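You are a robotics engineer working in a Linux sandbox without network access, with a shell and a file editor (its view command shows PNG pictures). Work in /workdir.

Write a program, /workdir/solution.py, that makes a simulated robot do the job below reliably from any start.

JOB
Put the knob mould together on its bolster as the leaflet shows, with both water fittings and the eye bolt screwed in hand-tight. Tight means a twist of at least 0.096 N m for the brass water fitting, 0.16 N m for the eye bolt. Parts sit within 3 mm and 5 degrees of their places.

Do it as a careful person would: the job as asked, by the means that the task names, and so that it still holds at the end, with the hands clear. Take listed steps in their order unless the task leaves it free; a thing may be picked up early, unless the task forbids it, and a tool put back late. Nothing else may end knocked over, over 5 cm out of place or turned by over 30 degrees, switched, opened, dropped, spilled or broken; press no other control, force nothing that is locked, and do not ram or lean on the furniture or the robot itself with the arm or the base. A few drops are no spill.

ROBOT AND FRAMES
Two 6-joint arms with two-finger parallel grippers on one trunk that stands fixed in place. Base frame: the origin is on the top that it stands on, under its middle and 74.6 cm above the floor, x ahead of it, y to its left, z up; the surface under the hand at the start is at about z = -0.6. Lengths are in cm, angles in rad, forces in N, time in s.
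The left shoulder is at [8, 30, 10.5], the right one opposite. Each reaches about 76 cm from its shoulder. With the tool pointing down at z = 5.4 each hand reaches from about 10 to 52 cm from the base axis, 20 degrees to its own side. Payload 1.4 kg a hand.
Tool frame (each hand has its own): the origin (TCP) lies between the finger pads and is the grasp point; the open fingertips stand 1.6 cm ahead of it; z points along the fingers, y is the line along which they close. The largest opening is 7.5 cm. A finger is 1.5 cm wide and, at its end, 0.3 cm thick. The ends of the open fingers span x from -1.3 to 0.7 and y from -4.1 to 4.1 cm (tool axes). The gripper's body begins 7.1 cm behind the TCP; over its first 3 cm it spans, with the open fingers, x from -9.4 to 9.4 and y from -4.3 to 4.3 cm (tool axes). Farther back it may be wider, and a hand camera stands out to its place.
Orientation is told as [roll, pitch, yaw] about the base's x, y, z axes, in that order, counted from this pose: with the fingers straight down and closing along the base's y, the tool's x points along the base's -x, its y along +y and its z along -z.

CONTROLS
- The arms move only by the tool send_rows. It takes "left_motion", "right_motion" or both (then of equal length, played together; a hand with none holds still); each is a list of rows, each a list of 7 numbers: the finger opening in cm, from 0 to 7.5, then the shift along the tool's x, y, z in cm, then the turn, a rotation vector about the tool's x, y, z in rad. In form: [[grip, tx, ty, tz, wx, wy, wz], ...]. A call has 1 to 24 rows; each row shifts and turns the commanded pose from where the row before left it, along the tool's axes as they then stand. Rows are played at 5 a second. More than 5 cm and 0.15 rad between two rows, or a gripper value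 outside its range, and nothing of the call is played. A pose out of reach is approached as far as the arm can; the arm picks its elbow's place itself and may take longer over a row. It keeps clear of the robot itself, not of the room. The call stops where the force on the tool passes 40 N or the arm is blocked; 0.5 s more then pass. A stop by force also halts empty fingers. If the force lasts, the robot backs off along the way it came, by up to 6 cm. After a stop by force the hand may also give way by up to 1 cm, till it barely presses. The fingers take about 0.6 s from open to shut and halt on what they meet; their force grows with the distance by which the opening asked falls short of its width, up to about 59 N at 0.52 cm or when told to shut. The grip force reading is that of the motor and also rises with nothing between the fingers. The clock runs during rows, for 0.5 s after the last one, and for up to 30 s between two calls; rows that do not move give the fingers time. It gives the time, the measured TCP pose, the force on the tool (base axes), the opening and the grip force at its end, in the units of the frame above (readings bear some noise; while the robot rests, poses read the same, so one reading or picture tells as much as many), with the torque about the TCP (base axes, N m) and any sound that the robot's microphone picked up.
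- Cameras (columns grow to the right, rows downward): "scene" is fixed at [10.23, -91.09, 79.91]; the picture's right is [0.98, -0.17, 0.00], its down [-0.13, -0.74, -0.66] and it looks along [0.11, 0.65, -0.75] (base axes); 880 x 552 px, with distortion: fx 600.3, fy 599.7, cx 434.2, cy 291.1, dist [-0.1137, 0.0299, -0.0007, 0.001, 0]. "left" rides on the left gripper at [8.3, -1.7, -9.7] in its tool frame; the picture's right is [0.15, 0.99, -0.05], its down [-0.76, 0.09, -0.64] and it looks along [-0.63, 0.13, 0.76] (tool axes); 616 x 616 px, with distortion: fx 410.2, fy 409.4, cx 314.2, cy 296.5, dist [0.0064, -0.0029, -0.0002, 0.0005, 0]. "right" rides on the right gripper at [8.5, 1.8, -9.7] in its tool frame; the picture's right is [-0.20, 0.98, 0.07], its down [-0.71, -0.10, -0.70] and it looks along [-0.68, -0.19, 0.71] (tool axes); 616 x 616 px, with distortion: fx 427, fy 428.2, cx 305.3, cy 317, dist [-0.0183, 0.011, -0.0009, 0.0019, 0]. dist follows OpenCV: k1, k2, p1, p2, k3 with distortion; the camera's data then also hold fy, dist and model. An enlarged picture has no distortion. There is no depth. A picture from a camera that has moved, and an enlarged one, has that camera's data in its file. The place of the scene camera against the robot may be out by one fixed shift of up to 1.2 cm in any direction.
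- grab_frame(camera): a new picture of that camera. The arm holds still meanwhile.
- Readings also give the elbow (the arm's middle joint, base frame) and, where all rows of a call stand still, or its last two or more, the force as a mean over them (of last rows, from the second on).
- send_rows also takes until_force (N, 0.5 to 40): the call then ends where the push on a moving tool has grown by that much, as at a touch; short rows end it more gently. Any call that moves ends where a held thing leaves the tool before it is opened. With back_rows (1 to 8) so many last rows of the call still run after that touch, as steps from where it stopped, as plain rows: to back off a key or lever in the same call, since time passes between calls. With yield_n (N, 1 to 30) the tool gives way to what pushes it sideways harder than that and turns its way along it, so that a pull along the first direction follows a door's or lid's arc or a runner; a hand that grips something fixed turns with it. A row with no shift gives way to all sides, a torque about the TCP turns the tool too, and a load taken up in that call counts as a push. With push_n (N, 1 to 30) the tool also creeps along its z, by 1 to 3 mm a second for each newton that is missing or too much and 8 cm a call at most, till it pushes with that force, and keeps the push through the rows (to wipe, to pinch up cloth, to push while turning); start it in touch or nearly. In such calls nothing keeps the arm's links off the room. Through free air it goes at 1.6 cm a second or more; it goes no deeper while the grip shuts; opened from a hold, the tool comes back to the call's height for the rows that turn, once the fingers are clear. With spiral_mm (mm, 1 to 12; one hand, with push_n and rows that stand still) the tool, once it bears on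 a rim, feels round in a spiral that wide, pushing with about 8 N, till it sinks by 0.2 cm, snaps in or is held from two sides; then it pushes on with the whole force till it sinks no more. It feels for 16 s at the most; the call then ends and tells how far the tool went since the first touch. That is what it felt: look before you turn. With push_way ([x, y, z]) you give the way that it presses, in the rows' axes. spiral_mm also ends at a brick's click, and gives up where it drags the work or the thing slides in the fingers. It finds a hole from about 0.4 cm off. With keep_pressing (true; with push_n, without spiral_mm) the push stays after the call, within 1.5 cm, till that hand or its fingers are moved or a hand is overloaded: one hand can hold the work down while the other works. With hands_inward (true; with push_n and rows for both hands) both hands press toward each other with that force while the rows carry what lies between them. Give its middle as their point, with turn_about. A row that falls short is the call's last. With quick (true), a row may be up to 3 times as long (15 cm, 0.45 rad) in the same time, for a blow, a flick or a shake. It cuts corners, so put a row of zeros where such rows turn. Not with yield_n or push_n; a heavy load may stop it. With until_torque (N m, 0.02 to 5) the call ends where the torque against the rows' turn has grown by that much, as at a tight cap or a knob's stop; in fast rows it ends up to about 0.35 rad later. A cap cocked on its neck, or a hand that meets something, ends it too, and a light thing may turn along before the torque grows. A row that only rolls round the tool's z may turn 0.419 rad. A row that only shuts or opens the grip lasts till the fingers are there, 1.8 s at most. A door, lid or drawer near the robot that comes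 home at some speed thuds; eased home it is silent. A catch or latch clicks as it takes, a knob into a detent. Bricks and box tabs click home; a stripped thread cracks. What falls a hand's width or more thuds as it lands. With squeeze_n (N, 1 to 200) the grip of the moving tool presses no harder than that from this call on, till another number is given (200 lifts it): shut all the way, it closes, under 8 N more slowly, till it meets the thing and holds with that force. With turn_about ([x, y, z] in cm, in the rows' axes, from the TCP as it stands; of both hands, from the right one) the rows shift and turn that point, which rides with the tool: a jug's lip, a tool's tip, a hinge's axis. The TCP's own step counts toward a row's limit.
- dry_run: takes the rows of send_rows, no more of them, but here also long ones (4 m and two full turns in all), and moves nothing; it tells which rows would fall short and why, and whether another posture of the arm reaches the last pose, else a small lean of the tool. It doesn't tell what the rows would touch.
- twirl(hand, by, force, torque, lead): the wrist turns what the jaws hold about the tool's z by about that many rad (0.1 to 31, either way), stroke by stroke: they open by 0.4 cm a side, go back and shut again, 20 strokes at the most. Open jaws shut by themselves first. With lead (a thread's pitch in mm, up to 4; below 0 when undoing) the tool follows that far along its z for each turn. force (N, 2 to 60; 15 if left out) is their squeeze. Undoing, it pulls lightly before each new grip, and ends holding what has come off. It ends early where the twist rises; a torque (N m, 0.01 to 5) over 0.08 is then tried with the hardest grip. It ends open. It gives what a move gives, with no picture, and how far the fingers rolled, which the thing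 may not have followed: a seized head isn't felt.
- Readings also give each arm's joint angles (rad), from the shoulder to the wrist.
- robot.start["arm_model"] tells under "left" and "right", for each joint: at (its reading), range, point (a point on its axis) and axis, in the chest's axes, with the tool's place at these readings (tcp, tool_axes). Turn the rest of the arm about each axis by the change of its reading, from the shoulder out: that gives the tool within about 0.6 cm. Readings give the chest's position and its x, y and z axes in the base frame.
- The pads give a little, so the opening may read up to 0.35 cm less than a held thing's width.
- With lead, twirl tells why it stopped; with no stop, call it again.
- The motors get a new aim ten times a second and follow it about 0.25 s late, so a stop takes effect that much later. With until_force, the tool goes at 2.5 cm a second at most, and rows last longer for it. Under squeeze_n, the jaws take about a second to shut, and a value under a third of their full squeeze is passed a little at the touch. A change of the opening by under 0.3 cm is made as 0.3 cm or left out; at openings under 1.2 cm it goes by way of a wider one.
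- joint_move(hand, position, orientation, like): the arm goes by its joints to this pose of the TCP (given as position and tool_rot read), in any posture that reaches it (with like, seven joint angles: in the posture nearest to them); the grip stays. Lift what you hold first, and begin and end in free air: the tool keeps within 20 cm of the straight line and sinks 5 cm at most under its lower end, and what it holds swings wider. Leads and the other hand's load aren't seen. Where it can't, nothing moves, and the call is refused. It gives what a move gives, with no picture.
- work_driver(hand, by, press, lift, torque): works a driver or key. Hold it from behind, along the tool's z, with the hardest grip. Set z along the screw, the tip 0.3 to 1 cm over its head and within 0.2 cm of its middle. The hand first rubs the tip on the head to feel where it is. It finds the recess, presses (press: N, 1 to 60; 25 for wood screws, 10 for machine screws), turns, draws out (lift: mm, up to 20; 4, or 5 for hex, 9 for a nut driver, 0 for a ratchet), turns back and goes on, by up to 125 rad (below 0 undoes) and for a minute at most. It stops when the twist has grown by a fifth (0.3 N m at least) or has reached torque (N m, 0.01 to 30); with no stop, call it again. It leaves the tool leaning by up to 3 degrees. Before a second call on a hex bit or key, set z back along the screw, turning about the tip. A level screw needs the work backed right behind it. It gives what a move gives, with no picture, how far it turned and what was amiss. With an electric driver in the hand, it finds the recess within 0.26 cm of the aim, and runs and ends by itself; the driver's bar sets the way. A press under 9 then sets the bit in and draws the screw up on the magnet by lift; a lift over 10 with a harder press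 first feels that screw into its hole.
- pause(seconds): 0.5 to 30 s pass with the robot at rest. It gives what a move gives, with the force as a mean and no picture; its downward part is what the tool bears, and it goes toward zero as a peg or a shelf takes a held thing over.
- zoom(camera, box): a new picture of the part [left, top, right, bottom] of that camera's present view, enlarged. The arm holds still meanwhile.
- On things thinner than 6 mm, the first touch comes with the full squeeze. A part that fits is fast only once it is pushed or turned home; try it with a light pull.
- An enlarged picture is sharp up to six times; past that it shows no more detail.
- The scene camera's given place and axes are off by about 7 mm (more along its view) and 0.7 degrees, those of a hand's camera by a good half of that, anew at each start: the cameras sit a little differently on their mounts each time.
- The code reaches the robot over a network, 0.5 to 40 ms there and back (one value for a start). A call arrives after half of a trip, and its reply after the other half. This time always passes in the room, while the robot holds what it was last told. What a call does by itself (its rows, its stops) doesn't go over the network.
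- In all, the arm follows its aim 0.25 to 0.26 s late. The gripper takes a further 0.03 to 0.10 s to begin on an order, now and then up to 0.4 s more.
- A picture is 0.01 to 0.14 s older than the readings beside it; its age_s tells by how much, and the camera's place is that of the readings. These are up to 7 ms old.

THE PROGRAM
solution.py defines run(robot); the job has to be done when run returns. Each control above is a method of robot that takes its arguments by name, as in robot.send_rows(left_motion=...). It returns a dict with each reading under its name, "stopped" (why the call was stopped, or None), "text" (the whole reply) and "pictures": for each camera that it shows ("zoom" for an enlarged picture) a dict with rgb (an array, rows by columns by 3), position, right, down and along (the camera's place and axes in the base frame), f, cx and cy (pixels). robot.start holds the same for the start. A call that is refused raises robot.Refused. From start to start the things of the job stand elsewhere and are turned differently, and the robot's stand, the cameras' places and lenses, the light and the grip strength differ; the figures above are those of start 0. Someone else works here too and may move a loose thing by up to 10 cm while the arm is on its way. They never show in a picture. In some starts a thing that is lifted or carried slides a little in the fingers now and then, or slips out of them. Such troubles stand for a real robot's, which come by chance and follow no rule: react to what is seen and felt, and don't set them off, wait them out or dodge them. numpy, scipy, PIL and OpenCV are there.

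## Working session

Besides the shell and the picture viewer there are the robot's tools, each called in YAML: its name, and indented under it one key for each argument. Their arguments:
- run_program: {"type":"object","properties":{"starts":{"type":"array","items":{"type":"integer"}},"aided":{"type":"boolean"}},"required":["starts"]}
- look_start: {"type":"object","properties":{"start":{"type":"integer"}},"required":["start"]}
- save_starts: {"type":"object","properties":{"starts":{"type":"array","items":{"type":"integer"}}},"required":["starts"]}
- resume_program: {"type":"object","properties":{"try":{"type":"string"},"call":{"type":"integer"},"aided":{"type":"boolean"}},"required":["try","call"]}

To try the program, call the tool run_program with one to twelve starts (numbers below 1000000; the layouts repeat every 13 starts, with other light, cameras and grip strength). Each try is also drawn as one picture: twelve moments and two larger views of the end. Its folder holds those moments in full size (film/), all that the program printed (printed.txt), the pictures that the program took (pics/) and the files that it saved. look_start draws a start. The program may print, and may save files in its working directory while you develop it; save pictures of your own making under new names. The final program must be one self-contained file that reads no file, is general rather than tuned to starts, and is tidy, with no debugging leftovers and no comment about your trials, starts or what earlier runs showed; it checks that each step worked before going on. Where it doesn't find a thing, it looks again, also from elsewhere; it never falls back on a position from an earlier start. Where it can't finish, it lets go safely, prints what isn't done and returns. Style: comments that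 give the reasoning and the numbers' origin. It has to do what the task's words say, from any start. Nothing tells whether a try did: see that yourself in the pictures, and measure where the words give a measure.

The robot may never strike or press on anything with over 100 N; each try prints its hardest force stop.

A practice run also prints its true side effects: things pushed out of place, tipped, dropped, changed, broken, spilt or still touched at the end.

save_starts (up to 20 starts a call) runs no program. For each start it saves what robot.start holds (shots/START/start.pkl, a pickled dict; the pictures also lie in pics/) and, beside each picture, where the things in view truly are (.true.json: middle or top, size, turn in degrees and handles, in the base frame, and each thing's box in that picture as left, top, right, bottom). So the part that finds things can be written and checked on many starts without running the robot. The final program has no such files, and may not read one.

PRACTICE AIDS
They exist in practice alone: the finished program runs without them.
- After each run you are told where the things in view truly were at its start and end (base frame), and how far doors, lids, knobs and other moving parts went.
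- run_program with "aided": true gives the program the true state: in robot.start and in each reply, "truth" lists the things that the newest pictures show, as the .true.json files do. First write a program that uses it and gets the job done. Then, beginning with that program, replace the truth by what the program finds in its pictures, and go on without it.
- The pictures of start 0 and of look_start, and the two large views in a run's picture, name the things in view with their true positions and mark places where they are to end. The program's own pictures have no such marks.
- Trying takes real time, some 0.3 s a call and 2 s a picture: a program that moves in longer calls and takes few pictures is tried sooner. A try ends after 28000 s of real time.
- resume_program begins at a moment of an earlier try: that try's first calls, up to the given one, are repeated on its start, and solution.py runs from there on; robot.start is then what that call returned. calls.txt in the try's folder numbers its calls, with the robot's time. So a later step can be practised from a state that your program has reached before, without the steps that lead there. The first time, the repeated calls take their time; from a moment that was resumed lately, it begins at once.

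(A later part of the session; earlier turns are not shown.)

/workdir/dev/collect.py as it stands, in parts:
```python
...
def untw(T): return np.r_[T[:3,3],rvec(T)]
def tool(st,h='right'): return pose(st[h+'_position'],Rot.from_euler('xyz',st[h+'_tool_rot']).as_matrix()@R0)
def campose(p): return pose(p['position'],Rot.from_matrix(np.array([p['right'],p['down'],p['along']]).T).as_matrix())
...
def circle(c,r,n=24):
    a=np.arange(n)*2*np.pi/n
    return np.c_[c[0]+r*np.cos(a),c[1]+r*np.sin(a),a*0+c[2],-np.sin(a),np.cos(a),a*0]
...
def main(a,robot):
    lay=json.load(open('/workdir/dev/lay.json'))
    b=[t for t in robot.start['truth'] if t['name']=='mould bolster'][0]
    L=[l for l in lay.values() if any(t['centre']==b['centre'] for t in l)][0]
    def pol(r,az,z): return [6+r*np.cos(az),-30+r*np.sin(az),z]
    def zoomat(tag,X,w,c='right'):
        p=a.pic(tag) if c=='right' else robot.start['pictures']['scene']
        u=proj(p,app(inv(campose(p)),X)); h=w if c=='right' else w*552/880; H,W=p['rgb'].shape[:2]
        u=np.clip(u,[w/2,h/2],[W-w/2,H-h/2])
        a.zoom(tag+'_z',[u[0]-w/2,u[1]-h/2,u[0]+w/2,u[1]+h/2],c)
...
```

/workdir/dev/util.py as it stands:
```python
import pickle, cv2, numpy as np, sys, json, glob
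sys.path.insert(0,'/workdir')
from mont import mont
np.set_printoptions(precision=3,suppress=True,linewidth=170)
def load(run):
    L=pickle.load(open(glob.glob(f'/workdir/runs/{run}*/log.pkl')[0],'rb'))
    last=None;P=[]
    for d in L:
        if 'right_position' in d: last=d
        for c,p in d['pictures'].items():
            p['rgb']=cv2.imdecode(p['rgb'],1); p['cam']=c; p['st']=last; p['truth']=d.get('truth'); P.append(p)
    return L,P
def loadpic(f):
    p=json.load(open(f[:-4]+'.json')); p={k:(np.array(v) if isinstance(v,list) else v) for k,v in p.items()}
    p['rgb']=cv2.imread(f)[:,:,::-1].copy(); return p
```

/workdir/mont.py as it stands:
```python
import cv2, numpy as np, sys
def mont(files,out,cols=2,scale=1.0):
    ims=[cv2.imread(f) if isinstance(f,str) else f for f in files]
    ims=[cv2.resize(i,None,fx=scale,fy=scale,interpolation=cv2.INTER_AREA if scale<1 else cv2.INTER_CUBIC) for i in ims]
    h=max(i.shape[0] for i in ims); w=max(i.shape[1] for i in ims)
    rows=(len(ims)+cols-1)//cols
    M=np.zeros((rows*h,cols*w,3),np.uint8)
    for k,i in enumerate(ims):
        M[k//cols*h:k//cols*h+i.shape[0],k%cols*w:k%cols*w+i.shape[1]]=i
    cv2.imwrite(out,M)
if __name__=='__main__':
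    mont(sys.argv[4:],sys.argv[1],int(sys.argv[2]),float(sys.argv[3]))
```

run_program:
  starts: [13,5,6,7,10,11,12,17]
  aided: true

```text
start 13: the program ran to its end; ended at 92 s after 92 calls; force stops 0; side effects: none; picture: runs/007_start13/film.png
truly, at the start (base frame, cm): thick guide pillar middle [24.6, -10.4, 2.8], turned -93.0 degrees; thin guide pillar middle [18.7, -10.0, 2.5], turned -93.0 degrees; round knob core middle [33.1, -11.0, 1.2], turned -67.0 degrees; oblong cap core middle [32.7, -5.7, 1.2], turned -13.0 degrees; cavity plate middle [14.7, -46.6, 0.8], turned -108.0 degrees; sprue bush middle [25.4, -42.3, 1.9], turned -93.0 degrees; locating ring middle [27.5, -60.2, 0.0], turned -118.0 degrees; brass water fitting middle [24.9, -4.5, 1.7], turned -93.0 degrees; brass water fitting middle [19.1, -4.2, 1.7], turned -93.0 degrees; eye bolt middle [25.1, -47.8, 3.8], turned -93.0 degrees; crate middle [39.3, 27.3, 2.7], turned -4.0 degrees; leaflet middle [52.1, -35.6, 11.8], turned -72.0 degrees; mould bolster middle [25.6, -28.5, 1.1], turned -92.0 degrees; crate middle [69.4, 20.1, 5.8], turned -91.0 degrees
truly, at the end (base frame, cm): thick guide pillar middle [24.6, -10.4, 2.8], turned -93.0 degrees; round knob core middle [33.1, -11.0, 1.2], turned -67.0 degrees; oblong cap core middle [32.7, -5.7, 1.2], turned -13.0 degrees; cavity plate middle [14.7, -46.6, 0.8], turned -108.0 degrees; sprue bush middle [25.4, -42.3, 1.9], turned -93.0 degrees; locating ring middle [27.5, -60.2, 0.0], turned -118.0 degrees; eye bolt middle [25.1, -47.8, 3.8], turned -93.0 degrees; crate middle [39.3, 27.3, 2.7], turned -4.0 degrees; mould bolster middle [25.6, -28.5, 1.1], turned -92.0 degrees; crate middle [69.4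, 20.1, 5.8], turned -91.0 degrees; crate middle [31.2, -77.9, 2.7], turned -3.0 degrees; leaflet middle [53.2, -40.2, 11.8], turned -73.0 degrees

start 5: the program ran to its end; ended at 92 s after 92 calls; force stops 0; side effects: none; picture: runs/007_start5/film.png
truly, at the start (base frame, cm): thick guide pillar middle [23.0, -8.6, 3.2], turned -91.0 degrees; thin guide pillar middle [29.0, -8.8, 2.8], turned -91.0 degrees; round knob core middle [46.5, -1.3, 1.6], turned -93.0 degrees; oblong cap core middle [46.4, -14.7, 1.6], turned 13.0 degrees; cavity plate middle [15.2, -47.3, 1.1], turned -75.0 degrees; sprue bush middle [30.9, -40.5, 2.2], turned -91.0 degrees; locating ring middle [36.1, -59.9, 0.3], turned -129.0 degrees; brass water fitting middle [29.2, -2.7, 2.1], turned -91.0 degrees; brass water fitting middle [23.1, -2.6, 2.1], turned -91.0 degrees; eye bolt middle [30.7, -46.1, 4.3], turned -91.0 degrees; crate middle [42.1, 31.3, 3.0], turned -7.0 degrees; mould bolster middle [32.7, -26.6, 1.4], turned -98.0 degrees; leaflet middle [62.4, -26.0, 13.9], turned -91.0 degrees; crate middle [70.7, 25.4, 5.4], turned -97.0 degrees
truly, at the end (base frame, cm): thick guide pillar middle [23.0, -8.6, 3.2], turned -91.0 degrees; thin guide pillar middle [29.0, -8.8, 2.8], turned -91.0 degrees; round knob core middle [46.5, -1.3, 1.6], turned -93.0 degrees; oblong cap core middle [46.4, -14.7, 1.6], turned 13.0 degrees; cavity plate middle [15.2, -47.3, 1.1], turned -75.0 degrees; sprue bush middle [30.9, -40.5, 2.2], turned -91.0 degrees; locating ring middle [36.1, -59.9, 0.3], turned -129.0 degrees; brass water fitting middle [29.2, -2.7, 2.1], turned -91.0 degrees; brass water fitting middle [23.1, -2.6, 2.1], turned -91.0 degrees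; eye bolt middle [30.7, -46.1, 4.3], turned -91.0 degrees; crate middle [42.1, 31.3, 3.0], turned -7.0 degrees; mould bolster middle [32.7, -26.6, 1.4], turned -98.0 degrees; crate middle [70.7, 25.4, 5.4], turned -97.0 degrees; crate middle [38.4, -76.4, 3.0], turned 4.0 degrees

start 6: the program ran to its end; ended at 89 s after 92 calls; force stops 0; side effects: none; picture: runs/007_start6/film.png
truly, at the start (base frame, cm): thick guide pillar middle [19.3, -4.7, 3.2], turned -87.0 degrees; thin guide pillar middle [25.6, -4.4, 2.8], turned -87.0 degrees; round knob core middle [35.2, 0.4, 1.5], turned -141.0 degrees; oblong cap core middle [29.9, 3.3, 1.5], turned 5.0 degrees; cavity plate middle [20.3, -43.6, 1.0], turned -78.0 degrees; sprue bush middle [29.4, -35.8, 2.2], turned -87.0 degrees; locating ring middle [38.5, -42.5, 0.2], turned -73.0 degrees; brass water fitting middle [25.3, 1.8, 2.1], turned -87.0 degrees; brass water fitting middle [19.0, 1.5, 2.1], turned -87.0 degrees; eye bolt middle [29.7, -41.6, 4.3], turned -87.0 degrees; crate middle [35.1, 34.2, 3.0], turned 4.0 degrees; mould bolster middle [31.6, -18.9, 1.4], turned -60.0 degrees; crate middle [64.5, 31.5, 6.0], turned -89.0 degrees; leaflet middle [57.5, -9.9, 12.4], turned -70.0 degrees; crate middle [39.6, -67.6, 3.0], turned -12.0 degrees
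truly, at the end (base frame, cm): thick guide pillar middle [19.3, -4.7, 3.2], turned -87.0 degrees; thin guide pillar middle [25.6, -4.4, 2.8], turned -87.0 degrees; round knob core middle [35.2, 0.4, 1.5], turned -141.0 degrees; oblong cap core middle [29.9, 3.3, 1.5], turned 5.0 degrees; cavity plate middle [20.3, -43.6, 1.0], turned -78.0 degrees; sprue bush middle [29.4, -35.8, 2.2], turned -87.0 degrees; locating ring middle [38.5, -42.5, 0.2], turned -73.0 degrees; brass water fitting middle [25.3, 1.8, 2.1], turned -87.0 degrees; brass water fitting middle [19.0, 1.5, 2.1], turned -87.0 degrees; eye bolt middle [29.7, -41.6, 4.3], turned -87.0 degrees; crate middle [35.1, 34.2, 3.0], turned 4.0 degrees; crate middle [64.5, 31.5, 6.0], turned -89.0 degrees; mould bolster middle [31.6, -18.9, 1.4], turned -60.0 degrees; crate middle [39.6, -67.6, 3.0], turned -12.0 degrees; leaflet middle [57.5, -9.9, 12.4], turned -70.0 degrees

start 7: the program ran to its end; ended at 87 s after 92 calls; force stops 0; side effects: none; picture: runs/007_start7/film.png
truly, at the start (base frame, cm): thick guide pillar middle [26.9, -12.8, 3.0], turned -97.0 degrees; thin guide pillar middle [20.5, -12.0, 2.6], turned -97.0 degrees; round knob core middle [32.6, -8.7, 1.2], turned -117.0 degrees; oblong cap core middle [33.3, -14.6, 1.2], turned -36.0 degrees; cavity plate middle [9.7, -50.4, 0.7], turned -45.0 degrees; sprue bush middle [25.5, -44.1, 1.9], turned -97.0 degrees; locating ring middle [25.1, -57.5, -0.1], turned -106.0 degrees; brass water fitting middle [27.6, -6.4, 1.8], turned -97.0 degrees; brass water fitting middle [21.2, -5.6, 1.8], turned -97.0 degrees; eye bolt middle [24.8, -50.0, 4.1], turned -97.0 degrees; crate middle [43.2, 24.8, 2.7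], turned -6.0 degrees; leaflet middle [51.3, -33.6, 13.3], turned -110.0 degrees; mould bolster middle [28.1, -30.5, 1.1], turned -102.0 degrees; crate middle [70.3, 17.0, 13.4], turned 76.0 degrees
truly, at the end (base frame, cm): thick guide pillar middle [26.9, -12.8, 3.0], turned -97.0 degrees; thin guide pillar middle [20.5, -12.0, 2.6], turned -97.0 degrees; round knob core middle [32.6, -8.7, 1.2], turned -117.0 degrees; oblong cap core middle [33.3, -14.6, 1.2], turned -36.0 degrees; cavity plate middle [9.7, -50.4, 0.7], turned -45.0 degrees; sprue bush middle [25.5, -44.1, 1.9], turned -97.0 degrees; locating ring middle [25.1, -57.5, -0.1], turned -106.0 degrees; brass water fitting middle [27.6, -6.4, 1.8], turned -97.0 degrees; brass water fitting middle [21.2, -5.6, 1.8], turned -97.0 degrees; eye bolt middle [24.8, -50.0, 4.1], turned -97.0 degrees; crate middle [43.2, 24.8, 2.7], turned -6.0 degrees; mould bolster middle [28.1, -30.5, 1.1], turned -102.0 degrees; crate middle [70.3, 17.0, 13.4], turned 76.0 degrees; crate middle [29.7, -78.4, 2.7], turned -62.0 degrees; leaflet middle [51.3, -33.6, 13.3], turned -110.0 degrees

start 10: the program ran to its end; ended at 88 s after 92 calls; force stops 0; side effects: none; picture: runs/007_start10/film.png
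truly, at the start (base frame, cm): thick guide pillar middle [24.1, -5.4, 3.5], turned -84.0 degrees; thin guide pillar middle [30.2, -4.7, 3.1], turned -84.0 degrees; round knob core middle [44.5, 4.1, 1.8], turned -64.0 degrees; oblong cap core middle [42.4, -1.6, 1.8], turned 43.0 degrees; cavity plate middle [19.5, -42.7, 1.3], turned -101.0 degrees; sprue bush middle [35.9, -35.9, 2.5], turned -84.0 degrees; locating ring middle [32.3, -51.6, 0.6], turned -92.0 degrees; brass water fitting middle [29.5, 1.3, 2.3], turned -84.0 degrees; brass water fitting middle [23.5, 0.7, 2.3], turned -84.0 degrees; eye bolt middle [36.5, -41.6, 4.5], turned -84.0 degrees; crate middle [37.4, 36.7, 3.6], turned 3.0 degrees; crate middle [67.5, 29.1, 5.9], turned -84.0 degrees; crate middle [46.4, -71.5, 3.6], turned -22.0 degrees; mould bolster middle [34.5, -22.5, 1.7], turned -88.0 degrees
truly, at the end (base frame, cm): thick guide pillar middle [24.1, -5.4, 3.5], turned -84.0 degrees; thin guide pillar middle [30.2, -4.7, 3.1], turned -84.0 degrees; round knob core middle [44.5, 4.1, 1.8], turned -64.0 degrees; oblong cap core middle [42.4, -1.6, 1.8], turned 43.0 degrees; cavity plate middle [19.5, -42.7, 1.3], turned -101.0 degrees; sprue bush middle [35.9, -35.9, 2.5], turned -84.0 degrees; locating ring middle [32.3, -51.6, 0.6], turned -92.0 degrees; brass water fitting middle [29.5, 1.3, 2.3], turned -84.0 degrees; brass water fitting middle [23.5, 0.7, 2.3], turned -84.0 degrees; eye bolt middle [36.5, -41.6, 4.5], turned -84.0 degrees; crate middle [37.4, 36.7, 3.6], turned 3.0 degrees; mould bolster middle [34.5, -22.5, 1.7], turned -88.0 degrees; crate middle [67.5, 29.1, 5.9], turned -84.0 degrees; crate middle [46.4, -71.5, 3.6], turned -22.0 degrees; leaflet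 middle [59.9, -25.6, 12.3], turned -77.0 degrees

start 11: the program ran to its end; ended at 91 s after 92 calls; force stops 0; side effects: none; picture: runs/007_start11/film.png
truly, at the start (base frame, cm): thick guide pillar middle [29.7, -2.6, 2.9], turned -84.0 degrees; thin guide pillar middle [23.7, -3.2, 2.5], turned -84.0 degrees; round knob core middle [35.4, -3.1, 1.3], turned -74.0 degrees; oblong cap core middle [33.6, 6.5, 1.3], turned 21.0 degrees; cavity plate middle [26.4, -40.5, 0.8], turned -84.0 degrees; sprue bush middle [35.7, -33.7, 1.9], turned -84.0 degrees; locating ring middle [43.3, -40.3, 0.0], turned -89.0 degrees; brass water fitting middle [29.0, 3.4, 1.8], turned -84.0 degrees; brass water fitting middle [23.0, 2.8, 1.8], turned -84.0 degrees; eye bolt middle [36.4, -39.3, 3.9], turned -84.0 degrees; crate middle [37.8, 36.3, 2.9], turned 11.0 degrees; mould bolster middle [33.0, -18.3, 1.1], turned -84.0 degrees; leaflet middle [51.0, -12.0, 12.3], turned -84.0 degrees; crate middle [68.1, 38.1, 4.9], turned -80.0 degrees; crate middle [45.0, -68.2, 2.9], turned -7.0 degrees
truly, at the end (base frame, cm): thick guide pillar middle [29.7, -2.6, 2.9], turned -84.0 degrees; thin guide pillar middle [23.7, -3.2, 2.5], turned -84.0 degrees; round knob core middle [35.4, -3.1, 1.3], turned -74.0 degrees; oblong cap core middle [33.6, 6.5, 1.3], turned 21.0 degrees; cavity plate middle [26.4, -40.5, 0.8], turned -84.0 degrees; sprue bush middle [35.7, -33.7, 1.9], turned -84.0 degrees; locating ring middle [43.3, -40.3, 0.0], turned -89.0 degrees; brass water fitting middle [29.0, 3.4, 1.8], turned -84.0 degrees; brass water fitting middle [23.0, 2.8, 1.8], turned -84.0 degrees; eye bolt middle [36.4, -39.3, 3.9], turned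 -84.0 degrees; crate middle [37.8, 36.3, 2.9], turned 11.0 degrees; mould bolster middle [33.0, -18.3, 1.1], turned -84.0 degrees; crate middle [68.1, 38.1, 4.9], turned -80.0 degrees; crate middle [45.0, -68.2, 2.9], turned -7.0 degrees; leaflet middle [51.3, -12.1, 12.3], turned -84.0 degrees

start 12: the program ran to its end; ended at 91 s after 92 calls; force stops 0; side effects: none; picture: runs/007_start12/film.png
truly, at the start (base frame, cm): thick guide pillar middle [19.1, -9.7, 2.8], turned -92.0 degrees; thin guide pillar middle [24.9, -9.9, 2.5], turned -92.0 degrees; round knob core middle [32.8, -6.3, 1.3], turned -97.0 degrees; oblong cap core middle [32.5, -13.2, 1.3], turned 39.0 degrees; cavity plate middle [11.5, -49.0, 0.8], turned -73.0 degrees; sprue bush middle [26.5, -41.8, 1.9], turned -92.0 degrees; locating ring middle [34.0, -54.5, 0.1], turned -82.0 degrees; brass water fitting middle [25.1, -4.1, 1.8], turned -92.0 degrees; brass water fitting middle [19.3, -3.9, 1.8], turned -92.0 degrees; eye bolt middle [26.3, -47.3, 3.8], turned -92.0 degrees; crate middle [38.5, 29.6, 3.2], turned -4.0 degrees; crate middle [31.6, -76.6, 3.2], turned 9.0 degrees; crate middle [66.8, 22.5, 5.6], turned -104.0 degrees; mould bolster middle [26.9, -26.7, 1.1], turned -98.0 degrees
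truly, at the end (base frame, cm): thick guide pillar middle [19.1, -9.7, 2.8], turned -92.0 degrees; thin guide pillar middle [24.9, -9.9, 2.5], turned -92.0 degrees; round knob core middle [32.8, -6.3, 1.3], turned -97.0 degrees; oblong cap core middle [32.5, -13.2, 1.3], turned 39.0 degrees; cavity plate middle [11.5, -49.0, 0.8], turned -73.0 degrees; sprue bush middle [26.5, -41.8, 1.9], turned -92.0 degrees; locating ring middle [34.0, -54.5, 0.1], turned -82.0 degrees; brass water fitting middle [25.1, -4.1, 1.8], turned -92.0 degrees; brass water fitting middle [19.3, -3.9, 1.8], turned -92.0 degrees; eye bolt middle [26.3, -47.3, 3.8], turned -92.0 degrees; crate middle [38.5, 29.6, 3.2], turned -4.0 degrees; mould bolster middle [26.9, -26.7, 1.1], turned -98.0 degrees; crate middle [66.8, 22.5, 5.6], turned -104.0 degrees; crate middle [31.6, -76.6, 3.2], turned 9.0 degrees

start 17: the program ran to its end; ended at 92 s after 92 calls; force stops 0; side effects: none; picture: runs/007_start17/film.png
truly, at the start (base frame, cm): thick guide pillar middle [26.3, -7.4, 3.5], turned -88.0 degrees; thin guide pillar middle [19.9, -7.5, 3.1], turned -88.0 degrees; round knob core middle [40.9, 0.3, 1.8], turned -53.0 degrees; oblong cap core middle [33.9, -2.9, 1.8], turned 11.0 degrees; cavity plate middle [17.4, -50.9, 1.3], turned -88.0 degrees; sprue bush middle [29.6, -38.6, 2.5], turned -88.0 degrees; locating ring middle [37.4, -53.0, 0.5], turned -107.0 degrees; brass water fitting middle [26.1, -1.0, 2.3], turned -88.0 degrees; brass water fitting middle [19.7, -1.2, 2.3], turned -88.0 degrees; eye bolt middle [29.8, -44.6, 4.6], turned -88.0 degrees; crate middle [37.5, 32.5, 3.5], turned 4.0 degrees; leaflet middle [52.4, -27.5, 12.7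], turned -93.0 degrees; mould bolster middle [28.1, -23.1, 1.7], turned -88.0 degrees; crate middle [66.5, 25.2, 5.6], turned -80.0 degrees; crate middle [39.1, -72.1, 3.5], turned 179.0 degrees
truly, at the end (base frame, cm): thick guide pillar middle [26.3, -7.4, 3.5], turned -88.0 degrees; thin guide pillar middle [19.9, -7.5, 3.1], turned -88.0 degrees; cavity plate middle [17.4, -50.9, 1.3], turned -88.0 degrees; sprue bush middle [29.6, -38.6, 2.5], turned -88.0 degrees; locating ring middle [37.4, -53.0, 0.5], turned -107.0 degrees; brass water fitting middle [26.1, -1.0, 2.3], turned -88.0 degrees; brass water fitting middle [19.7, -1.2, 2.3], turned -88.0 degrees; eye bolt middle [29.8, -44.6, 4.6], turned -88.0 degrees; crate middle [37.5, 32.5, 3.5], turned 4.0 degrees; crate middle [66.5, 25.2, 5.6], turned -80.0 degrees; crate middle [39.1, -72.1, 3.5], turned 179.0 degrees; mould bolster middle [28.1, -23.1, 1.7], turned -88.0 degrees; leaflet middle [52.4, -27.5, 12.7], turned -93.0 degrees
```

```bash
cd /workdir/dev; cat ../runs/007*/printed.txt; python - <<'E'
from util import *
ims=[]
for r in ('007_start13','007_start5'):
    L,P=load(r); ims+=[np.clip(p['rgb'][:,130:746,::-1]*1.8,0,255).astype(np.uint8) for p in P if p['tag']=='hand_z']
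    ims+=[np.clip(p['rgb'][:,:,::-1]*1.8,0,255).astype(np.uint8) for p in P if p['tag']=='finger2_z'][::2]
mont(ims,'../v/a.png',3,.8)
E
```

```text
(no output)
```

View /workdir/v/a.png

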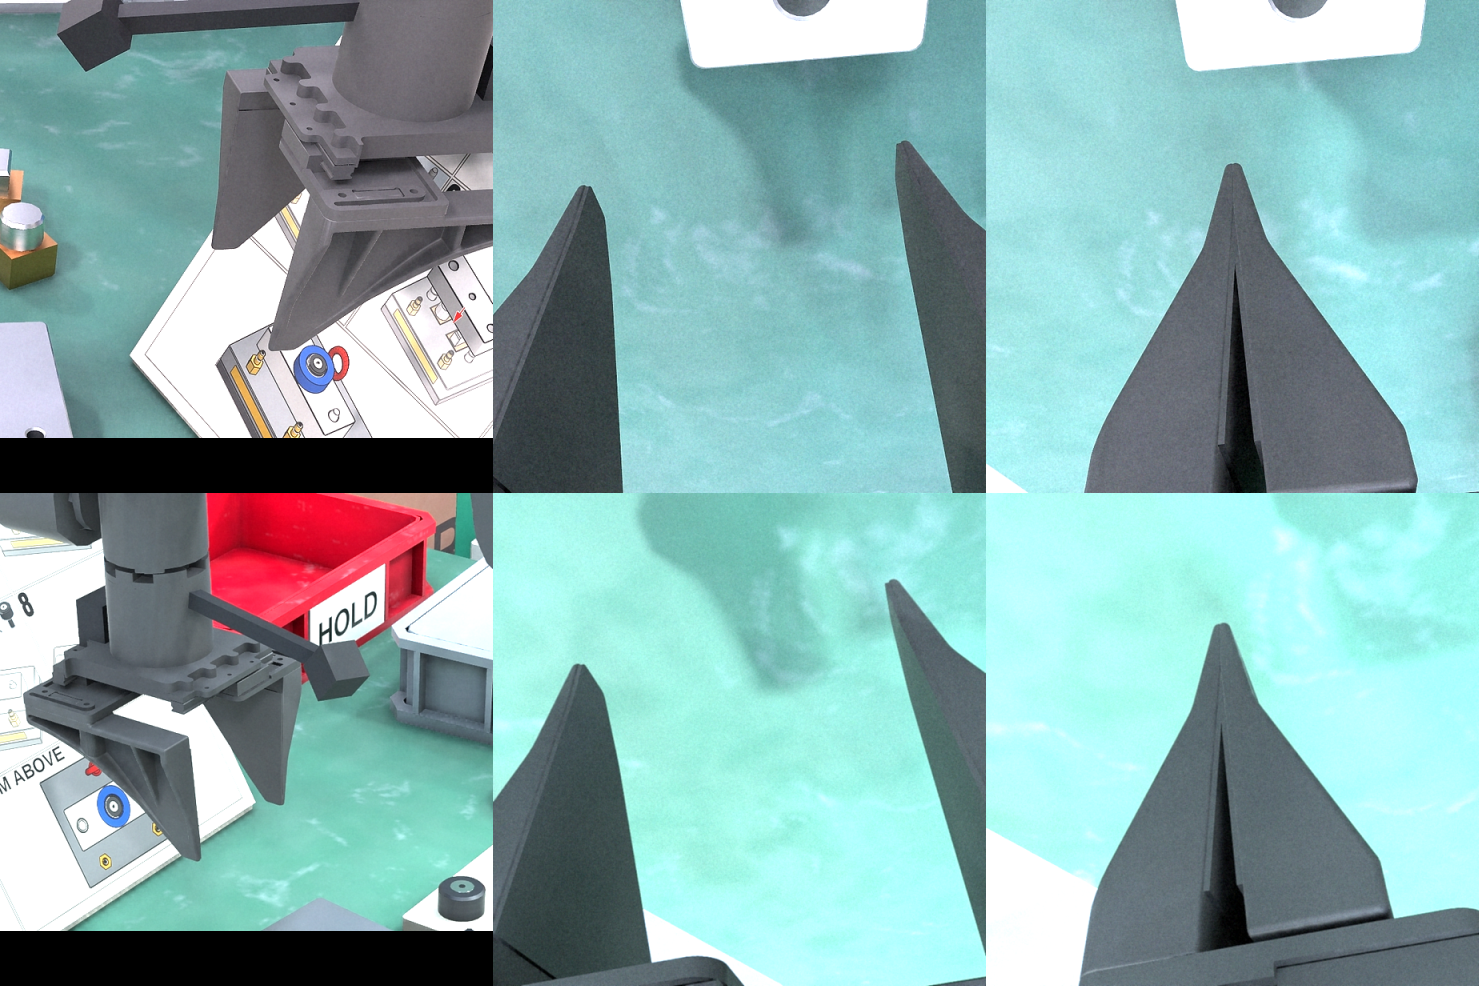

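```bash
mkdir -p /workdir/src; cd /workdir/src; cat > 00_head.py <<'E'
"""Assembles the knob mould on its bolster, with the right arm.

Lengths are in cm, angles in rad.  A "pose" is a 4 x 4 matrix.
"""
import cv2
import numpy as np
from scipy.optimize import least_squares
from scipy.spatial import ConvexHull
from scipy.spatial.transform import Rotation

PI = np.pi
DEG = PI / 180


class Trouble(Exception):
    """A step did not work out."""


# ------------------------------------------------------------------------------------- poses

DOWN = np.diag([-1.0, 1.0, -1.0, 1.0])      # the tool's axes at roll = pitch = yaw = 0


def pose(place=(0, 0, 0), turn=(0, 0, 0)):
    """The pose with this origin and this rotation vector."""
    out = np.eye(4)
    out[:3, :3] = cv2.Rodrigues(np.array(turn, float))[0]
    out[:3, 3] = place
    return out


def at(x=0.0, y=0.0, z=0.0, yaw=0.0):
    return pose((x, y, z), (0, 0, yaw))


def from_six(six):
    return pose(six[:3], six[3:])


def to_six(frame):
    return np.r_[frame[:3, 3], Rotation.from_matrix(frame[:3, :3]).as_rotvec()]


def inv(frame):
    out = np.eye(4)
    out[:3, :3] = frame[:3, :3].T
    out[:3, 3] = -frame[:3, 3] @ frame[:3, :3]
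    return out


def carry(frame, points):
    return np.asarray(points, float) @ frame[:3, :3].T + frame[:3, 3]


def gap(start, end):
    """Shift and rotation vector, both in the outer axes, that take start to end."""
    turn = Rotation.from_matrix(end[:3, :3] @ start[:3, :3].T).as_rotvec()
    return np.r_[end[:3, 3] - start[:3, 3], turn]


def nudged(frame, six):
    """The inverse of gap: frame, shifted and turned about its own origin in the outer axes."""
    out = pose(turn=six[3:]) @ frame
    out[:3, 3] = frame[:3, 3] + six[:3]
    return out


def wrap(angle, period=2 * PI):
    return (angle + period / 2) % period - period / 2


def yaw_of(frame):
    return np.arctan2(-frame[0, 1], frame[1, 1])


def tilt_of(frame):
    return np.arccos(np.clip(frame[2, 2], -1, 1))


def norm(vectors):
    return np.linalg.norm(vectors, axis=-1)


def unit(vectors):
    return vectors / np.maximum(norm(vectors), 1e-9)[..., None]


E
cat > 10_shape.py <<'E'
# ------------------------------------------------------------------------------------ shapes

class Shape:
    """A rigid thing as the camera sees it: points on its edges, and convex blocks that hide.

    A row of edges holds a point, the edge's direction, the normals of the two faces that meet
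    there, whether it is a crease (else it shows only as an outline) and its block's number.
    """

    def __init__(self):
        self.edges = np.zeros((0, 14))
        self.blocks = []            # the face planes of each block
        self.corners = []           # the corner points of each block

    def block(self, points):
        hull = ConvexHull(np.reshape(points, (-1, 3)))
        self.blocks.append(np.unique(hull.equations.round(4), axis=0))
        self.corners.append(hull.points[hull.vertices])
        return self

    def lines(self, start, end, left, right, crease, step=0.25):
        """Adds straight edges to the last block, with a point every step."""
        crease = np.broadcast_to(crease, np.shape(start)[:-1]).ravel()
        start, end, left, right = (np.broadcast_to(a, np.shape(start)).reshape(-1, 3)
                                   for a in (start, end, left, right))
        count = np.maximum(1, np.round(norm(end - start) / step + 0.013)).astype(int)
        i = np.repeat(np.arange(len(count)), count)
        share = np.concatenate([(np.arange(n) + 0.5) / n for n in count])[:, None]
        rows = np.c_[start[i] + share * (end - start)[i], unit(end - start)[i], left[i], right[i],
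                     crease[i], np.full(len(i), len(self.blocks) - 1)]
        self.edges = np.vstack([self.edges, rows])
        return self

    def skin(self, loops, before, after, step=0.25):
        """Adds the edges of a surface spanned over loops; before and after are the normals of
        the faces that lie beyond its first and last loop."""
        loops = np.array(loops, float)
        onward = np.roll(loops, -1, axis=1)
        faces = unit(np.cross(onward[:-1] - loops[:-1], loops[1:] - loops[:-1]))
        ends = [np.broadcast_to(n, loops[:1].shape) for n in (before, after)]
        sides = np.concatenate([ends[0], faces, ends[1]])
        self.lines(loops, onward, sides[:-1], sides[1:], True, step)
        if len(faces):
            previous = np.roll(faces, 1, axis=1)
            long = norm(loops[1:] - loops[:-1]) > 0.25
            if long.any():
                self.lines(loops[:-1][long], loops[1:][long], faces[long], previous[long],
                           (faces * previous).sum(-1)[long] < np.cos(35 * DEG), step)
        return self

    def solid(self, *loops, step=0.25):
        """A convex block, from its loops from the bottom up."""
        return self.block(loops).skin(loops, (0, 0, -1), (0, 0, 1), step)

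    def hole(self, mouth, throat):
        """A chamfered hole in the top of the last block."""
        inward = unit(np.cross((0, 0, 1), np.roll(throat, -1, axis=0) - throat))
        return self.skin([mouth, throat], (0, 0, 1), inward)

    def mark(self, loop):
        """An outline drawn on the top of the last block."""
        return self.skin([loop], (0, 0, 1), (0, 0, 1))

    def hides(self, points, eye, own=None, margin=0.0):
        """Which points have a block, grown by margin, between them and the eye."""
        hidden = np.zeros(len(points), bool)
        rays = eye - points
        for number, (planes, corners) in enumerate(zip(self.blocks, self.corners)):
            middle = corners.mean(0)
            near = norm(np.cross(middle - points, unit(rays))) < norm(corners - middle).max() + margin
            near &= ~hidden if own is None else ~hidden & (own != number)
            if near.any():
                outside = points[near] @ planes[:, :3].T + planes[:, 3] - margin
                closing = rays[near] @ planes[:, :3].T
                cross = -outside / np.where(closing == 0, 1e-9, closing)
                enter = np.where(closing < 0, cross, 0).max(1)
                leave = np.where(closing >= 0, cross, 1).min(1)
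                hidden[near] = np.maximum(enter, 0) < np.minimum(leave, 1)
        return hidden

    def seen_from(self, eye):
        """Points and directions of the edges that show from there."""
        edges = self.edges
        rays = eye - edges[:, :3]
        left, right = (edges[:, 6:9] * rays).sum(1) > 0, (edges[:, 9:12] * rays).sum(1) > 0
        edges = edges[np.where(edges[:, 12] > 0, left | right, left != right)]
        return edges[~self.hides(edges[:, :3], eye, edges[:, 13], -0.01), :6]


def disc(radius, z, x=0.0, y=0.0, sides=32):
    angle = np.arange(sides) * 2 * PI / sides
    return np.c_[x + radius * np.cos(angle), y + radius * np.sin(angle), np.full(sides, z)]


def oblong(half_x, half_y, z, x=0.0, y=0.0):
    return np.array([[x + i * half_x, y + j * half_y, z] for i, j in ((1, -1), (1, 1), (-1, 1), (-1, -1))])


E
cat > 30_view.py <<'E'
# ---------------------------------------------------------------------------------- pictures

class View:
    """A picture with its lens, and the pose (eye) from which it was taken."""

    def __init__(self, picture, eye, hand=()):
        # The slight blur takes the edge off the cameras' grain.
        self.image = cv2.GaussianBlur(picture["rgb"].astype(np.float32), (0, 0), 0.6)
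        self.size = np.array(self.image.shape[1::-1])
        self.focal = np.array([picture["f"], picture.get("fy", picture["f"])])
        self.centre = np.array([picture["cx"], picture["cy"]])
        self.dist = np.array(picture.get("dist", np.zeros(5)), float)
        self.eye = eye
        self.hand = list(hand)      # (shape, pose in the camera's frame) of what rides along

    def project(self, points):
        local = carry(inv(self.eye), points)
        depth = np.maximum(local[..., 2], 0.1)
        x, y = local[..., 0] / depth, local[..., 1] / depth
        k1, k2, p1, p2, k3 = self.dist
        r = np.minimum(x * x + y * y, 2.0)
        k = 1 + r * (k1 + r * (k2 + r * k3))
        bent = [x * k + 2 * p1 * x * y + p2 * (r + 2 * x * x), y * k + p1 * (r + 2 * y * y) + 2 * p2 * x * y]
        return np.stack(bent, -1) * self.focal + self.centre

    def inside(self, pixels):
        return ((pixels > 3) & (pixels < self.size - 4)).all(-1)

    def pixels_per_cm(self, point):
        return self.focal[0] / max(carry(inv(self.eye), point)[2], 3.0)

    def shows(self, points, others=()):
        """Which points lie in the picture, hidden neither by the hand nor by the other things."""
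        clear = self.inside(self.project(points))
        for shape, frame in [(s, self.eye @ f) for s, f in self.hand] + list(others):
            back = inv(frame)
            clear[clear] = ~shape.hides(carry(back, points[clear]), carry(back, self.eye[:3, 3]), margin=0.08)
        return clear

    def edges_of(self, shape, frame, others=()):
        edges = shape.seen_from(carry(inv(frame), self.eye[:3, 3]))
        return edges[self.shows(carry(frame, edges[:, :3]), others)]

    def across(self, edges, frame):
        """Where these edge points fall in the picture, and the direction across each edge."""
        pixels = self.project(carry(frame, edges[:, :3]))
        along = unit(self.project(carry(frame, edges[:, :3] + 0.01 * edges[:, 3:])) - pixels)
        return pixels, along[:, ::-1] * (1, -1)

    def nearest_edges(self, pixels, normals, reach):
        """How far along each normal the picture has an edge, and how clear it is (0 to 1)."""
        span = np.ceil(reach) + 1.5
        steps = np.arange(-span, span + 0.01, 0.5)
        profile = 0
        for aside in (-1.5, 0.0, 1.5):
            line = pixels + aside * normals[:, ::-1] * (1, -1)
            spots = (line[:, None] + steps[None, :, None] * normals[:, None]).astype(np.float32)
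            profile = profile + cv2.remap(self.image, spots[..., 0], spots[..., 1], cv2.INTER_CUBIC,
                                          borderMode=cv2.BORDER_REPLICATE) / 3
        slope = np.sqrt(((profile[:, 2:] - profile[:, :-2]) ** 2).mean(-1))
        a, b, c = slope[:, :-2], slope[:, 1:-1], slope[:, 2:]
        steps = steps[2:-2]
        # Grain makes slopes of up to 2 grey levels a pixel; one of 10 is a plain edge.
        merit = np.where((b >= a) & (b > c) & (b > 2.0), np.sqrt(b) * np.exp(-(steps / reach) ** 2), 0)
        pick = np.arange(len(merit)), merit.argmax(1)
        a, b, c, found = a[pick], b[pick], c[pick], merit[pick] > 0
        offset = steps[pick[1]] + 0.25 * (a - c) / np.minimum(a - 2 * b + c, -1e-6)
        return np.where(found, offset, 0), np.where(found, np.clip((b - 1.5) / 8.5, 0, 1), 0)


def fit(views, shape, guess, spread, reach, others=()):
    """Lays a shape's edges on those in the pictures.

    spread: how far the guess may be off, as six numbers in the shape's own axes.
    reach: how far (cm) from the guess the edges are sought at first; it then shrinks to a pixel.
    Gives the pose, the share of the visible edge points that found an edge, and their number.
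    """
    frame, stiffness = guess, 1 / np.maximum(spread, 1e-5) ** 2
    finest = 1.3 / max(view.pixels_per_cm(guess[:3, 3]) for view in views)
    rounds = max(0, int(np.ceil(np.log(reach / finest) / np.log(1.5))))
    seen_at, share, count = None, 0.0, 0
    for span in [reach] + [reach / 1.5 ** n for n in range(rounds)] + [finest] * 3:
        if seen_at is None or norm(gap(seen_at, frame) * (1, 1, 1, 4, 4, 4)) > 0.1:
            seen_at, seen = frame, [view.edges_of(shape, frame, others) for view in views]
        count = sum(len(edges) for edges in seen)
        if count < 12:
            return frame, 0.0, count
        slopes, offsets, clarity, widths = [], [], [], []
        for view, edges in zip(views, seen):
            if len(edges):
                pixels, normals = view.across(edges, frame)
                width = max(1.3, span * view.pixels_per_cm(frame[:3, 3]))
                offset, clear = view.nearest_edges(pixels, normals, width)
                moved = np.array([carry(frame @ step, edges[:, :3]) for step in TINY_STEPS])
                slopes.append(((view.project(moved) - pixels) * normals).sum(-1).T / TINY)
                offsets.append(offset)
                clarity.append(clear)
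                widths.append(np.full(len(edges), width))
        slopes, offsets, clarity, widths = (np.concatenate(a) for a in (slopes, offsets, clarity, widths))
        strayed, step = to_six(inv(guess) @ frame), np.zeros(6)
        for _ in range(5):          # reweighted least squares, so that foreign edges drop out
            agree = clarity / (1 + ((offsets - slopes @ step) / (0.45 * widths)) ** 2) ** 2
            weighted = slopes.T * agree / widths ** 2
            step = np.linalg.solve(weighted @ slopes + np.diag(stiffness), weighted @ offsets - stiffness * strayed)
        frame, share = frame @ from_six(step), agree.mean()
    return frame, share, count


TINY = 1e-4
TINY_STEPS = [from_six(step) for step in TINY * np.eye(6)]


E
cd ../dev; cat > lib.py <<'E'
import glob
from util import *
for _f in sorted(glob.glob('/workdir/src/[0-9]*.py')): exec(compile(open(_f).read(),_f,'exec'))
def drawv(v,items,k=1,gain=1,others=()):
    im=cv2.resize(np.clip(v.image[:,:,::-1]*gain,0,255).astype(np.uint8),None,fx=k,fy=k,interpolation=cv2.INTER_CUBIC)
    for sh,T in items:
        for u in v.project(carry(T,v.edges_of(sh,T,others)[:,:3])):
            cv2.circle(im,tuple(np.round(((u+.5)*k-.5)*8).astype(int).tolist()),7,(255,0,255),-1,cv2.LINE_AA,3)
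    return im
def campose(p):
    T=np.eye(4);T[:3,:3]=Rotation.from_matrix(np.array([p['right'],p['down'],p['along']]).T).as_matrix();T[:3,3]=p['position'];return T
def toolpose(st,h='right'):
    T=np.eye(4);T[:3,:3]=Rotation.from_euler('xyz',st[h+'_tool_rot']).as_matrix();T=T@DOWN;T[:3,3]=st[h+'_position'];return T
def ba(make,g0,keys,groups,reaches,prior=.1,verbose=True):
    """groups: dict(T, T0, spread, views=[(view,arg)]) ; make(g,arg)->Shape"""
    g=dict(g0)
    for it,reach in enumerate(reaches):
        n0=len(keys);N=n0+6*len(groups);H=np.zeros((N,N));b=np.zeros(N);cache={};tot=[]
        H[:n0,:n0]=np.eye(n0)/prior**2;b[:n0]=[(g0[k]-g[k])/prior**2 for k in keys]
        for gi,G in enumerate(groups):
            idx=np.r_[:n0,n0+6*gi:n0+6*gi+6];T=G['T'];st=1/np.array(G['spread'])**2
            H[idx[n0:],idx[n0:]]+=st;b[idx[n0:]]-=st*to_six(inv(G['T0'])@T)
            for v,arg in G['views']:
                if arg not in cache:
                    sh=make(g,arg);D=[]
                    for k in keys:
                        for e in(1e-5,-1e-5):
                            E=make({**g,k:g[k]+e},arg).edges
                            if E.shape==sh.edges.shape: break
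                        D.append((E[:,:3]-sh.edges[:,:3])/e)
                    cache[arg]=sh,np.array(D),{r.tobytes():i for i,r in enumerate(sh.edges[:,:6].copy())}
                sh,D,ix=cache[arg];E=v.edges_of(sh,T,G.get('others',()))
                if not len(E): continue
                ii=[ix[r.tobytes()] for r in E]
                uv,n=v.across(E,T);d,c=v.nearest_edges(uv,n,reach);w=c/(1+(d/(.45*reach))**2)**2;tot.append(w.mean());w=w/reach**2
                J=np.array([((v.project(carry(T,E[:,:3]+1e-4*e[ii]))-uv)*n).sum(1)/1e-4 for e in D]+[((v.project(carry(T@e,E[:,:3]))-uv)*n).sum(1)/TINY for e in TINY_STEPS]).T
                H[np.ix_(idx,idx)]+=J.T@(J*w[:,None]);b[idx]+=J.T@(w*d)
        x=np.linalg.solve(H,b)*1.2
        for k,e in zip(keys,x): g[k]=float(g[k]+e)
        for gi,G in enumerate(groups): G['T']=G['T']@from_six(x[n0+6*gi:n0+6*gi+6])
    if verbose: print(np.round(tot,2),{k:round(g[k],3) for k in keys})
    return g
RUNS={0:'006_start0',1:'006_start1',2:'006_start2',3:'006_start3',**{s:f'007_start{s}' for s in (13,5,6,7,10,11,12,17)}}
lay=json.load(open('/workdir/dev/lay.json'))
E
sed -i "s#runs/{run}\*/log.pkl#runs/{run}/log.pkl' if '_' in run else f'/workdir/runs/{run}*/log.pkl#" util.py
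cat > f1.py <<'E'
from lib import *
# first guess of the finger's corners, from clicked points in two starts
def ray(p,u):
    M=inv(toolpose(p['st']))@campose(p); d=M[:3,:3]@[(u[0]/.8-p['cx'])/p['f'],(u[1]/.8-p['cy'])/p['f'],1]; return M[:3,3],d
for r,oy,pts in (('007_start13',0,dict(A=((587,186),(903,141)),D=((552,260),(968,214)),B=((605,222),(896,176)),C=((620,470),(940,425)))),('007_start5',493,dict(A=((582,665),(890,581)),D=((542,733),(950,647)),B=((604,695),(893,618)),C=((645,930),(965,875))))):
    L,P=load(r); p=[p for p in P if p['tag']=='finger2_z'][0]
    for k,(a,b) in pts.items():
        y=3.75+(.7 if k=='D' else 0)
        o,d=ray(p,(a[0]-493,a[1]-oy)); o,e=ray(p,(b[0]-493,b[1]-oy))
        d=d/d[2];e=e/e[2]; t=2*y/(e[1]-d[1]); print(k,o+t*d,o+t*e, p['st']['right_opening'])
    o,d=ray(p,(pts['A'][0][0]-493,pts['A'][0][1]-oy)); o,e=ray(p,(pts['A'][1][0]-493,pts['A'][1][1]-oy)); d=d/d[2];e=e/e[2]; y0=(o+7.5/(e[1]-d[1])*d)[1]
    for k in 'BC':
        o,d=ray(p,(pts[k][0][0]-493,pts[k][0][1]-oy)); print(' on plane',k,o+d*(y0-o[1])/d[1])
E
python f1.py
```

```text
A [ 1.273 -3.46   0.725] [1.307 4.04  0.725] 7.49
D [ 0.908 -3.974 -1.302] [ 0.702  4.926 -1.302] 7.49
B [-0.116 -3.528  0.967] [0.118 3.972 0.967] 7.49
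C [-3.798 -3.551 -3.894] [-3.099  3.949 -3.894] 7.49
 on plane B [ 0.007 -3.46   0.82 ]
 on plane C [-3.566 -3.46  -4.001]
A [ 0.378 -4.276  2.273] [0.44  3.224 2.273] 7.5
D [ 0.283 -4.928  0.28 ] [-0.107  3.972  0.28 ] 7.5
B [-0.81  -4.317  2.446] [-0.711  3.183  2.446] 7.5
C [-4.14  -4.168 -2.427] [-4.323  3.332 -2.427] 7.5
 on plane B [-0.752 -4.276  2.372]
 on plane C [-4.359 -4.276 -2.309]
```

```bash
cd /workdir/dev; cat > f2.py <<'E'
from lib import *
g0=dict(ax=.7,az=1.5,bx=-.5,bz=1.62,cx=-4.,cy=0.,ay=.2,dx=.5,dy=.7,dz=-.5,ex=0,ey=2.,mx=-2.2,my=0.,ay0=0.,by=0.)
def make(g,op):
    sh=Shape()
    for s in(-1,1):
        P=lambda x,y,z:np.array([[x,s*(op/2+y),z]])
        A,B,Mi,C,A2,D,E=P(g['ax'],g['ay0'],g['az']),P(g['bx'],g['by'],g['bz']),P(g['mx'],g['my'],-.8),P(g['cx'],g['cy'],-3.2),P(g['ax'],g['ay'],g['az']),P(g['dx'],g['dy'],g['dz']),P(g['ex'],g['ey'],-3.2)
        for a,b,st in((A,B,.1),(B,Mi,.15),(Mi,C,.15),(A,A2,.03),(A2,D,.1),(D,E,.15)): sh.lines(a,b,(1,0,0),(1,0,0),True,st)
    return sh
groups=[];rng=np.random.default_rng(0)
for st,r in RUNS.items():
    L,P=load(r); ps=[p for p in P if p['tag'] in('cal','survey_t','survey_r')]
    M=from_six(np.mean([to_six(inv(toolpose(p['st']))@campose(p)) for p in ps],0))
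    vs=[(View(dict(ps[0],rgb=np.mean([p['rgb'] for p in ps],0)),M),7.5)]
    vs+=[(View(p,M),p['st']['right_opening']) for p in P if p['tag']=='finger2_z' and p['st']['right_opening']>2]
    sp=[.5,.5,.5,.005,.005,.005]
    res=[fit([vs[0][0]],make(g0,7.5),at(*rng.normal(size=3)*.4*(k>0)),sp,.8) for k in range(6)]
    T=max(res,key=lambda r:r[1])[0]; print(st,[round(r[1],2) for r in res],to_six(T),[v[1] for v in vs])
    groups.append(dict(T=T,T0=np.eye(4),spread=[.3,.3,.3,.002,.002,.002],views=vs))
g=ba(make,g0,[k for k in g0 if k not in('ay0',)],groups,[6,6,5,4,4,3,3,3,2,2,2,2,1.5,1.5,1.5,1.5,1.5,1.5],.3)
print(np.array([to_six(G['T']) for G in groups]))
pickle.dump((g,{st:G['T'] for st,G in zip(RUNS,groups)}),open('f2.pkl','wb'))
G=groups[5]; mont([drawv(v,[(make(g,a),G['T'])],1,1.5) for v,a in G['views']],'../v/a.png',3)
Ts=[]
for f in glob.glob('../shots/*/start.pkl'):
  d=pickle.load(open(f,'rb'))
  for h in('right','left'):
    p=d['pictures'][h]; v=View(p,inv(toolpose(d,h))@campose(p))
    T,q,n=max([fit([v],make(g,7.5),at(*rng.normal(size=3)*.4*(k>0)),sp,.8) for k in range(4)],key=lambda r:r[1])
    if q>.5: Ts.append(to_six(T))
print(len(Ts),np.mean(Ts,0),np.std(Ts,0),np.abs(Ts).max(0))
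E
time python f2.py
```

```text
0 [np.float64(0.34), np.float64(0.34), np.float64(0.34), np.float64(0.35), np.float64(0.23), np.float64(0.34)] [ 0.372  0.306  0.041  0.    -0.    -0.001] [7.5]
1 [np.float64(0.31), np.float64(0.31), np.float64(0.31), np.float64(0.31), np.float64(0.31), np.float64(0.31)] [-0.04  -0.33   0.049  0.002  0.    -0.001] [7.5]
2 [np.float64(0.36), np.float64(0.36), np.float64(0.36), np.float64(0.36), np.float64(0.36), np.float64(0.36)] [-0.126  0.125  1.032 -0.     0.001 -0.   ] [7.5]
3 [np.float64(0.33), np.float64(0.33), np.float64(0.15), np.float64(0.33), np.float64(0.33), np.float64(0.11)] [ 0.6    0.269 -0.348  0.001  0.001 -0.   ] [7.5]
13 [np.float64(0.37), np.float64(0.38), np.float64(0.37), np.float64(0.37), np.float64(0.38), np.float64(0.37)] [ 0.446  0.199 -0.237 -0.001  0.001 -0.   ] [7.5, 7.49, 4.0]
5 [np.float64(0.33), np.float64(0.34), np.float64(0.33), np.float64(0.34), np.float64(0.34), np.float64(0.34)] [-0.335 -0.655  0.994 -0.    -0.001 -0.   ] [7.5, 7.5, 4.0]
6 [np.float64(0.32), np.float64(0.32), np.float64(0.29), np.float64(0.33), np.float64(0.32), np.float64(0.33)] [ 0.445 -0.178 -0.062  0.001  0.    -0.001] [7.5, 7.49, 3.99]
7 [np.float64(0.36), np.float64(0.36), np.float64(0.36), np.float64(0.24), np.float64(0.36), np.float64(0.36)] [-0.395 -0.494  0.194  0.001 -0.    -0.001] [7.5, 7.5, 4.0]
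10 [np.float64(0.34), np.float64(0.34), np.float64(0.34), np.float64(0.34), np.float64(0.33), np.float64(0.34)] [-0.134 -0.176  0.168  0.001 -0.    -0.001] [7.5, 7.49, 3.99]
11 [np.float64(0.4), np.float64(0.34), np.float64(0.41), np.float64(0.41), np.float64(0.34), np.float64(0.4)] [-0.342 -0.287  0.009 -0.001  0.001  0.001] [7.5, 7.5, 4.0]
12 [np.float64(0.36), np.float64(0.35), np.float64(0.35), np.float64(0.35), np.float64(0.35), np.float64(0.35)] [-0.422 -0.275  0.223  0.    -0.    -0.001] [7.5, 7.49, 3.99]
17 [np.float64(0.34), np.float64(0.33), np.float64(0.33), np.float64(0.35), np.float64(0.03), np.float64(0.34)] [ 0.471 -0.182  0.159 -0.002  0.001  0.001] [7.5, 7.49, 4.0]
[0.83 0.78 0.8  0.76 0.76 0.68 0.63 0.8  0.76 0.69 0.73 0.63 0.45 0.83 0.8  0.76 0.73 0.7  0.64 0.78 0.69 0.74 0.73 0.74 0.72 0.8  0.75 0.74] {'ax': 0.673, 'az': 1.457, 'bx': -0.49, 'bz': 1.404, 'cx': -4.672, 'cy': 0.211, 'ay': 0.281, 'dx': 0.663, 'dy': 0.769, 'dz': -1.247, 'ex': 0.667, 'ey': 1.577, 'mx': -2.468, 'my': 0.049, 'by': -0.016}
[[ 0.284  0.306  0.121  0.    -0.    -0.   ]
 [-0.048 -0.352  0.11  -0.002 -0.     0.001]
 [-0.22   0.119  1.108 -0.001  0.001  0.001]
 [ 0.531  0.263 -0.279 -0.001 -0.001  0.001]
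 [ 0.393  0.207 -0.356 -0.001  0.003  0.001]
 [-0.43  -0.648  1.099  0.001  0.    -0.001]
 [ 0.415 -0.186 -0.015 -0.001 -0.     0.005]
 [-0.491 -0.489  0.291  0.001  0.    -0.001]
 [-0.139 -0.19   0.215 -0.003  0.001  0.006]
 [-0.381 -0.292 -0.112  0.006 -0.    -0.003]
 [-0.492 -0.267  0.284  0.    -0.002 -0.   ]
 [ 0.451 -0.188  0.016  0.002 -0.    -0.002]]
79 [ 0.03   0.009 -0.011  0.    -0.001  0.   ] [0.362 0.27  0.421 0.003 0.002 0.003] [0.775 0.666 1.132 0.008 0.007 0.006]
real	0m12.824s
user	0m12.744s
sys	0m0.208s
```

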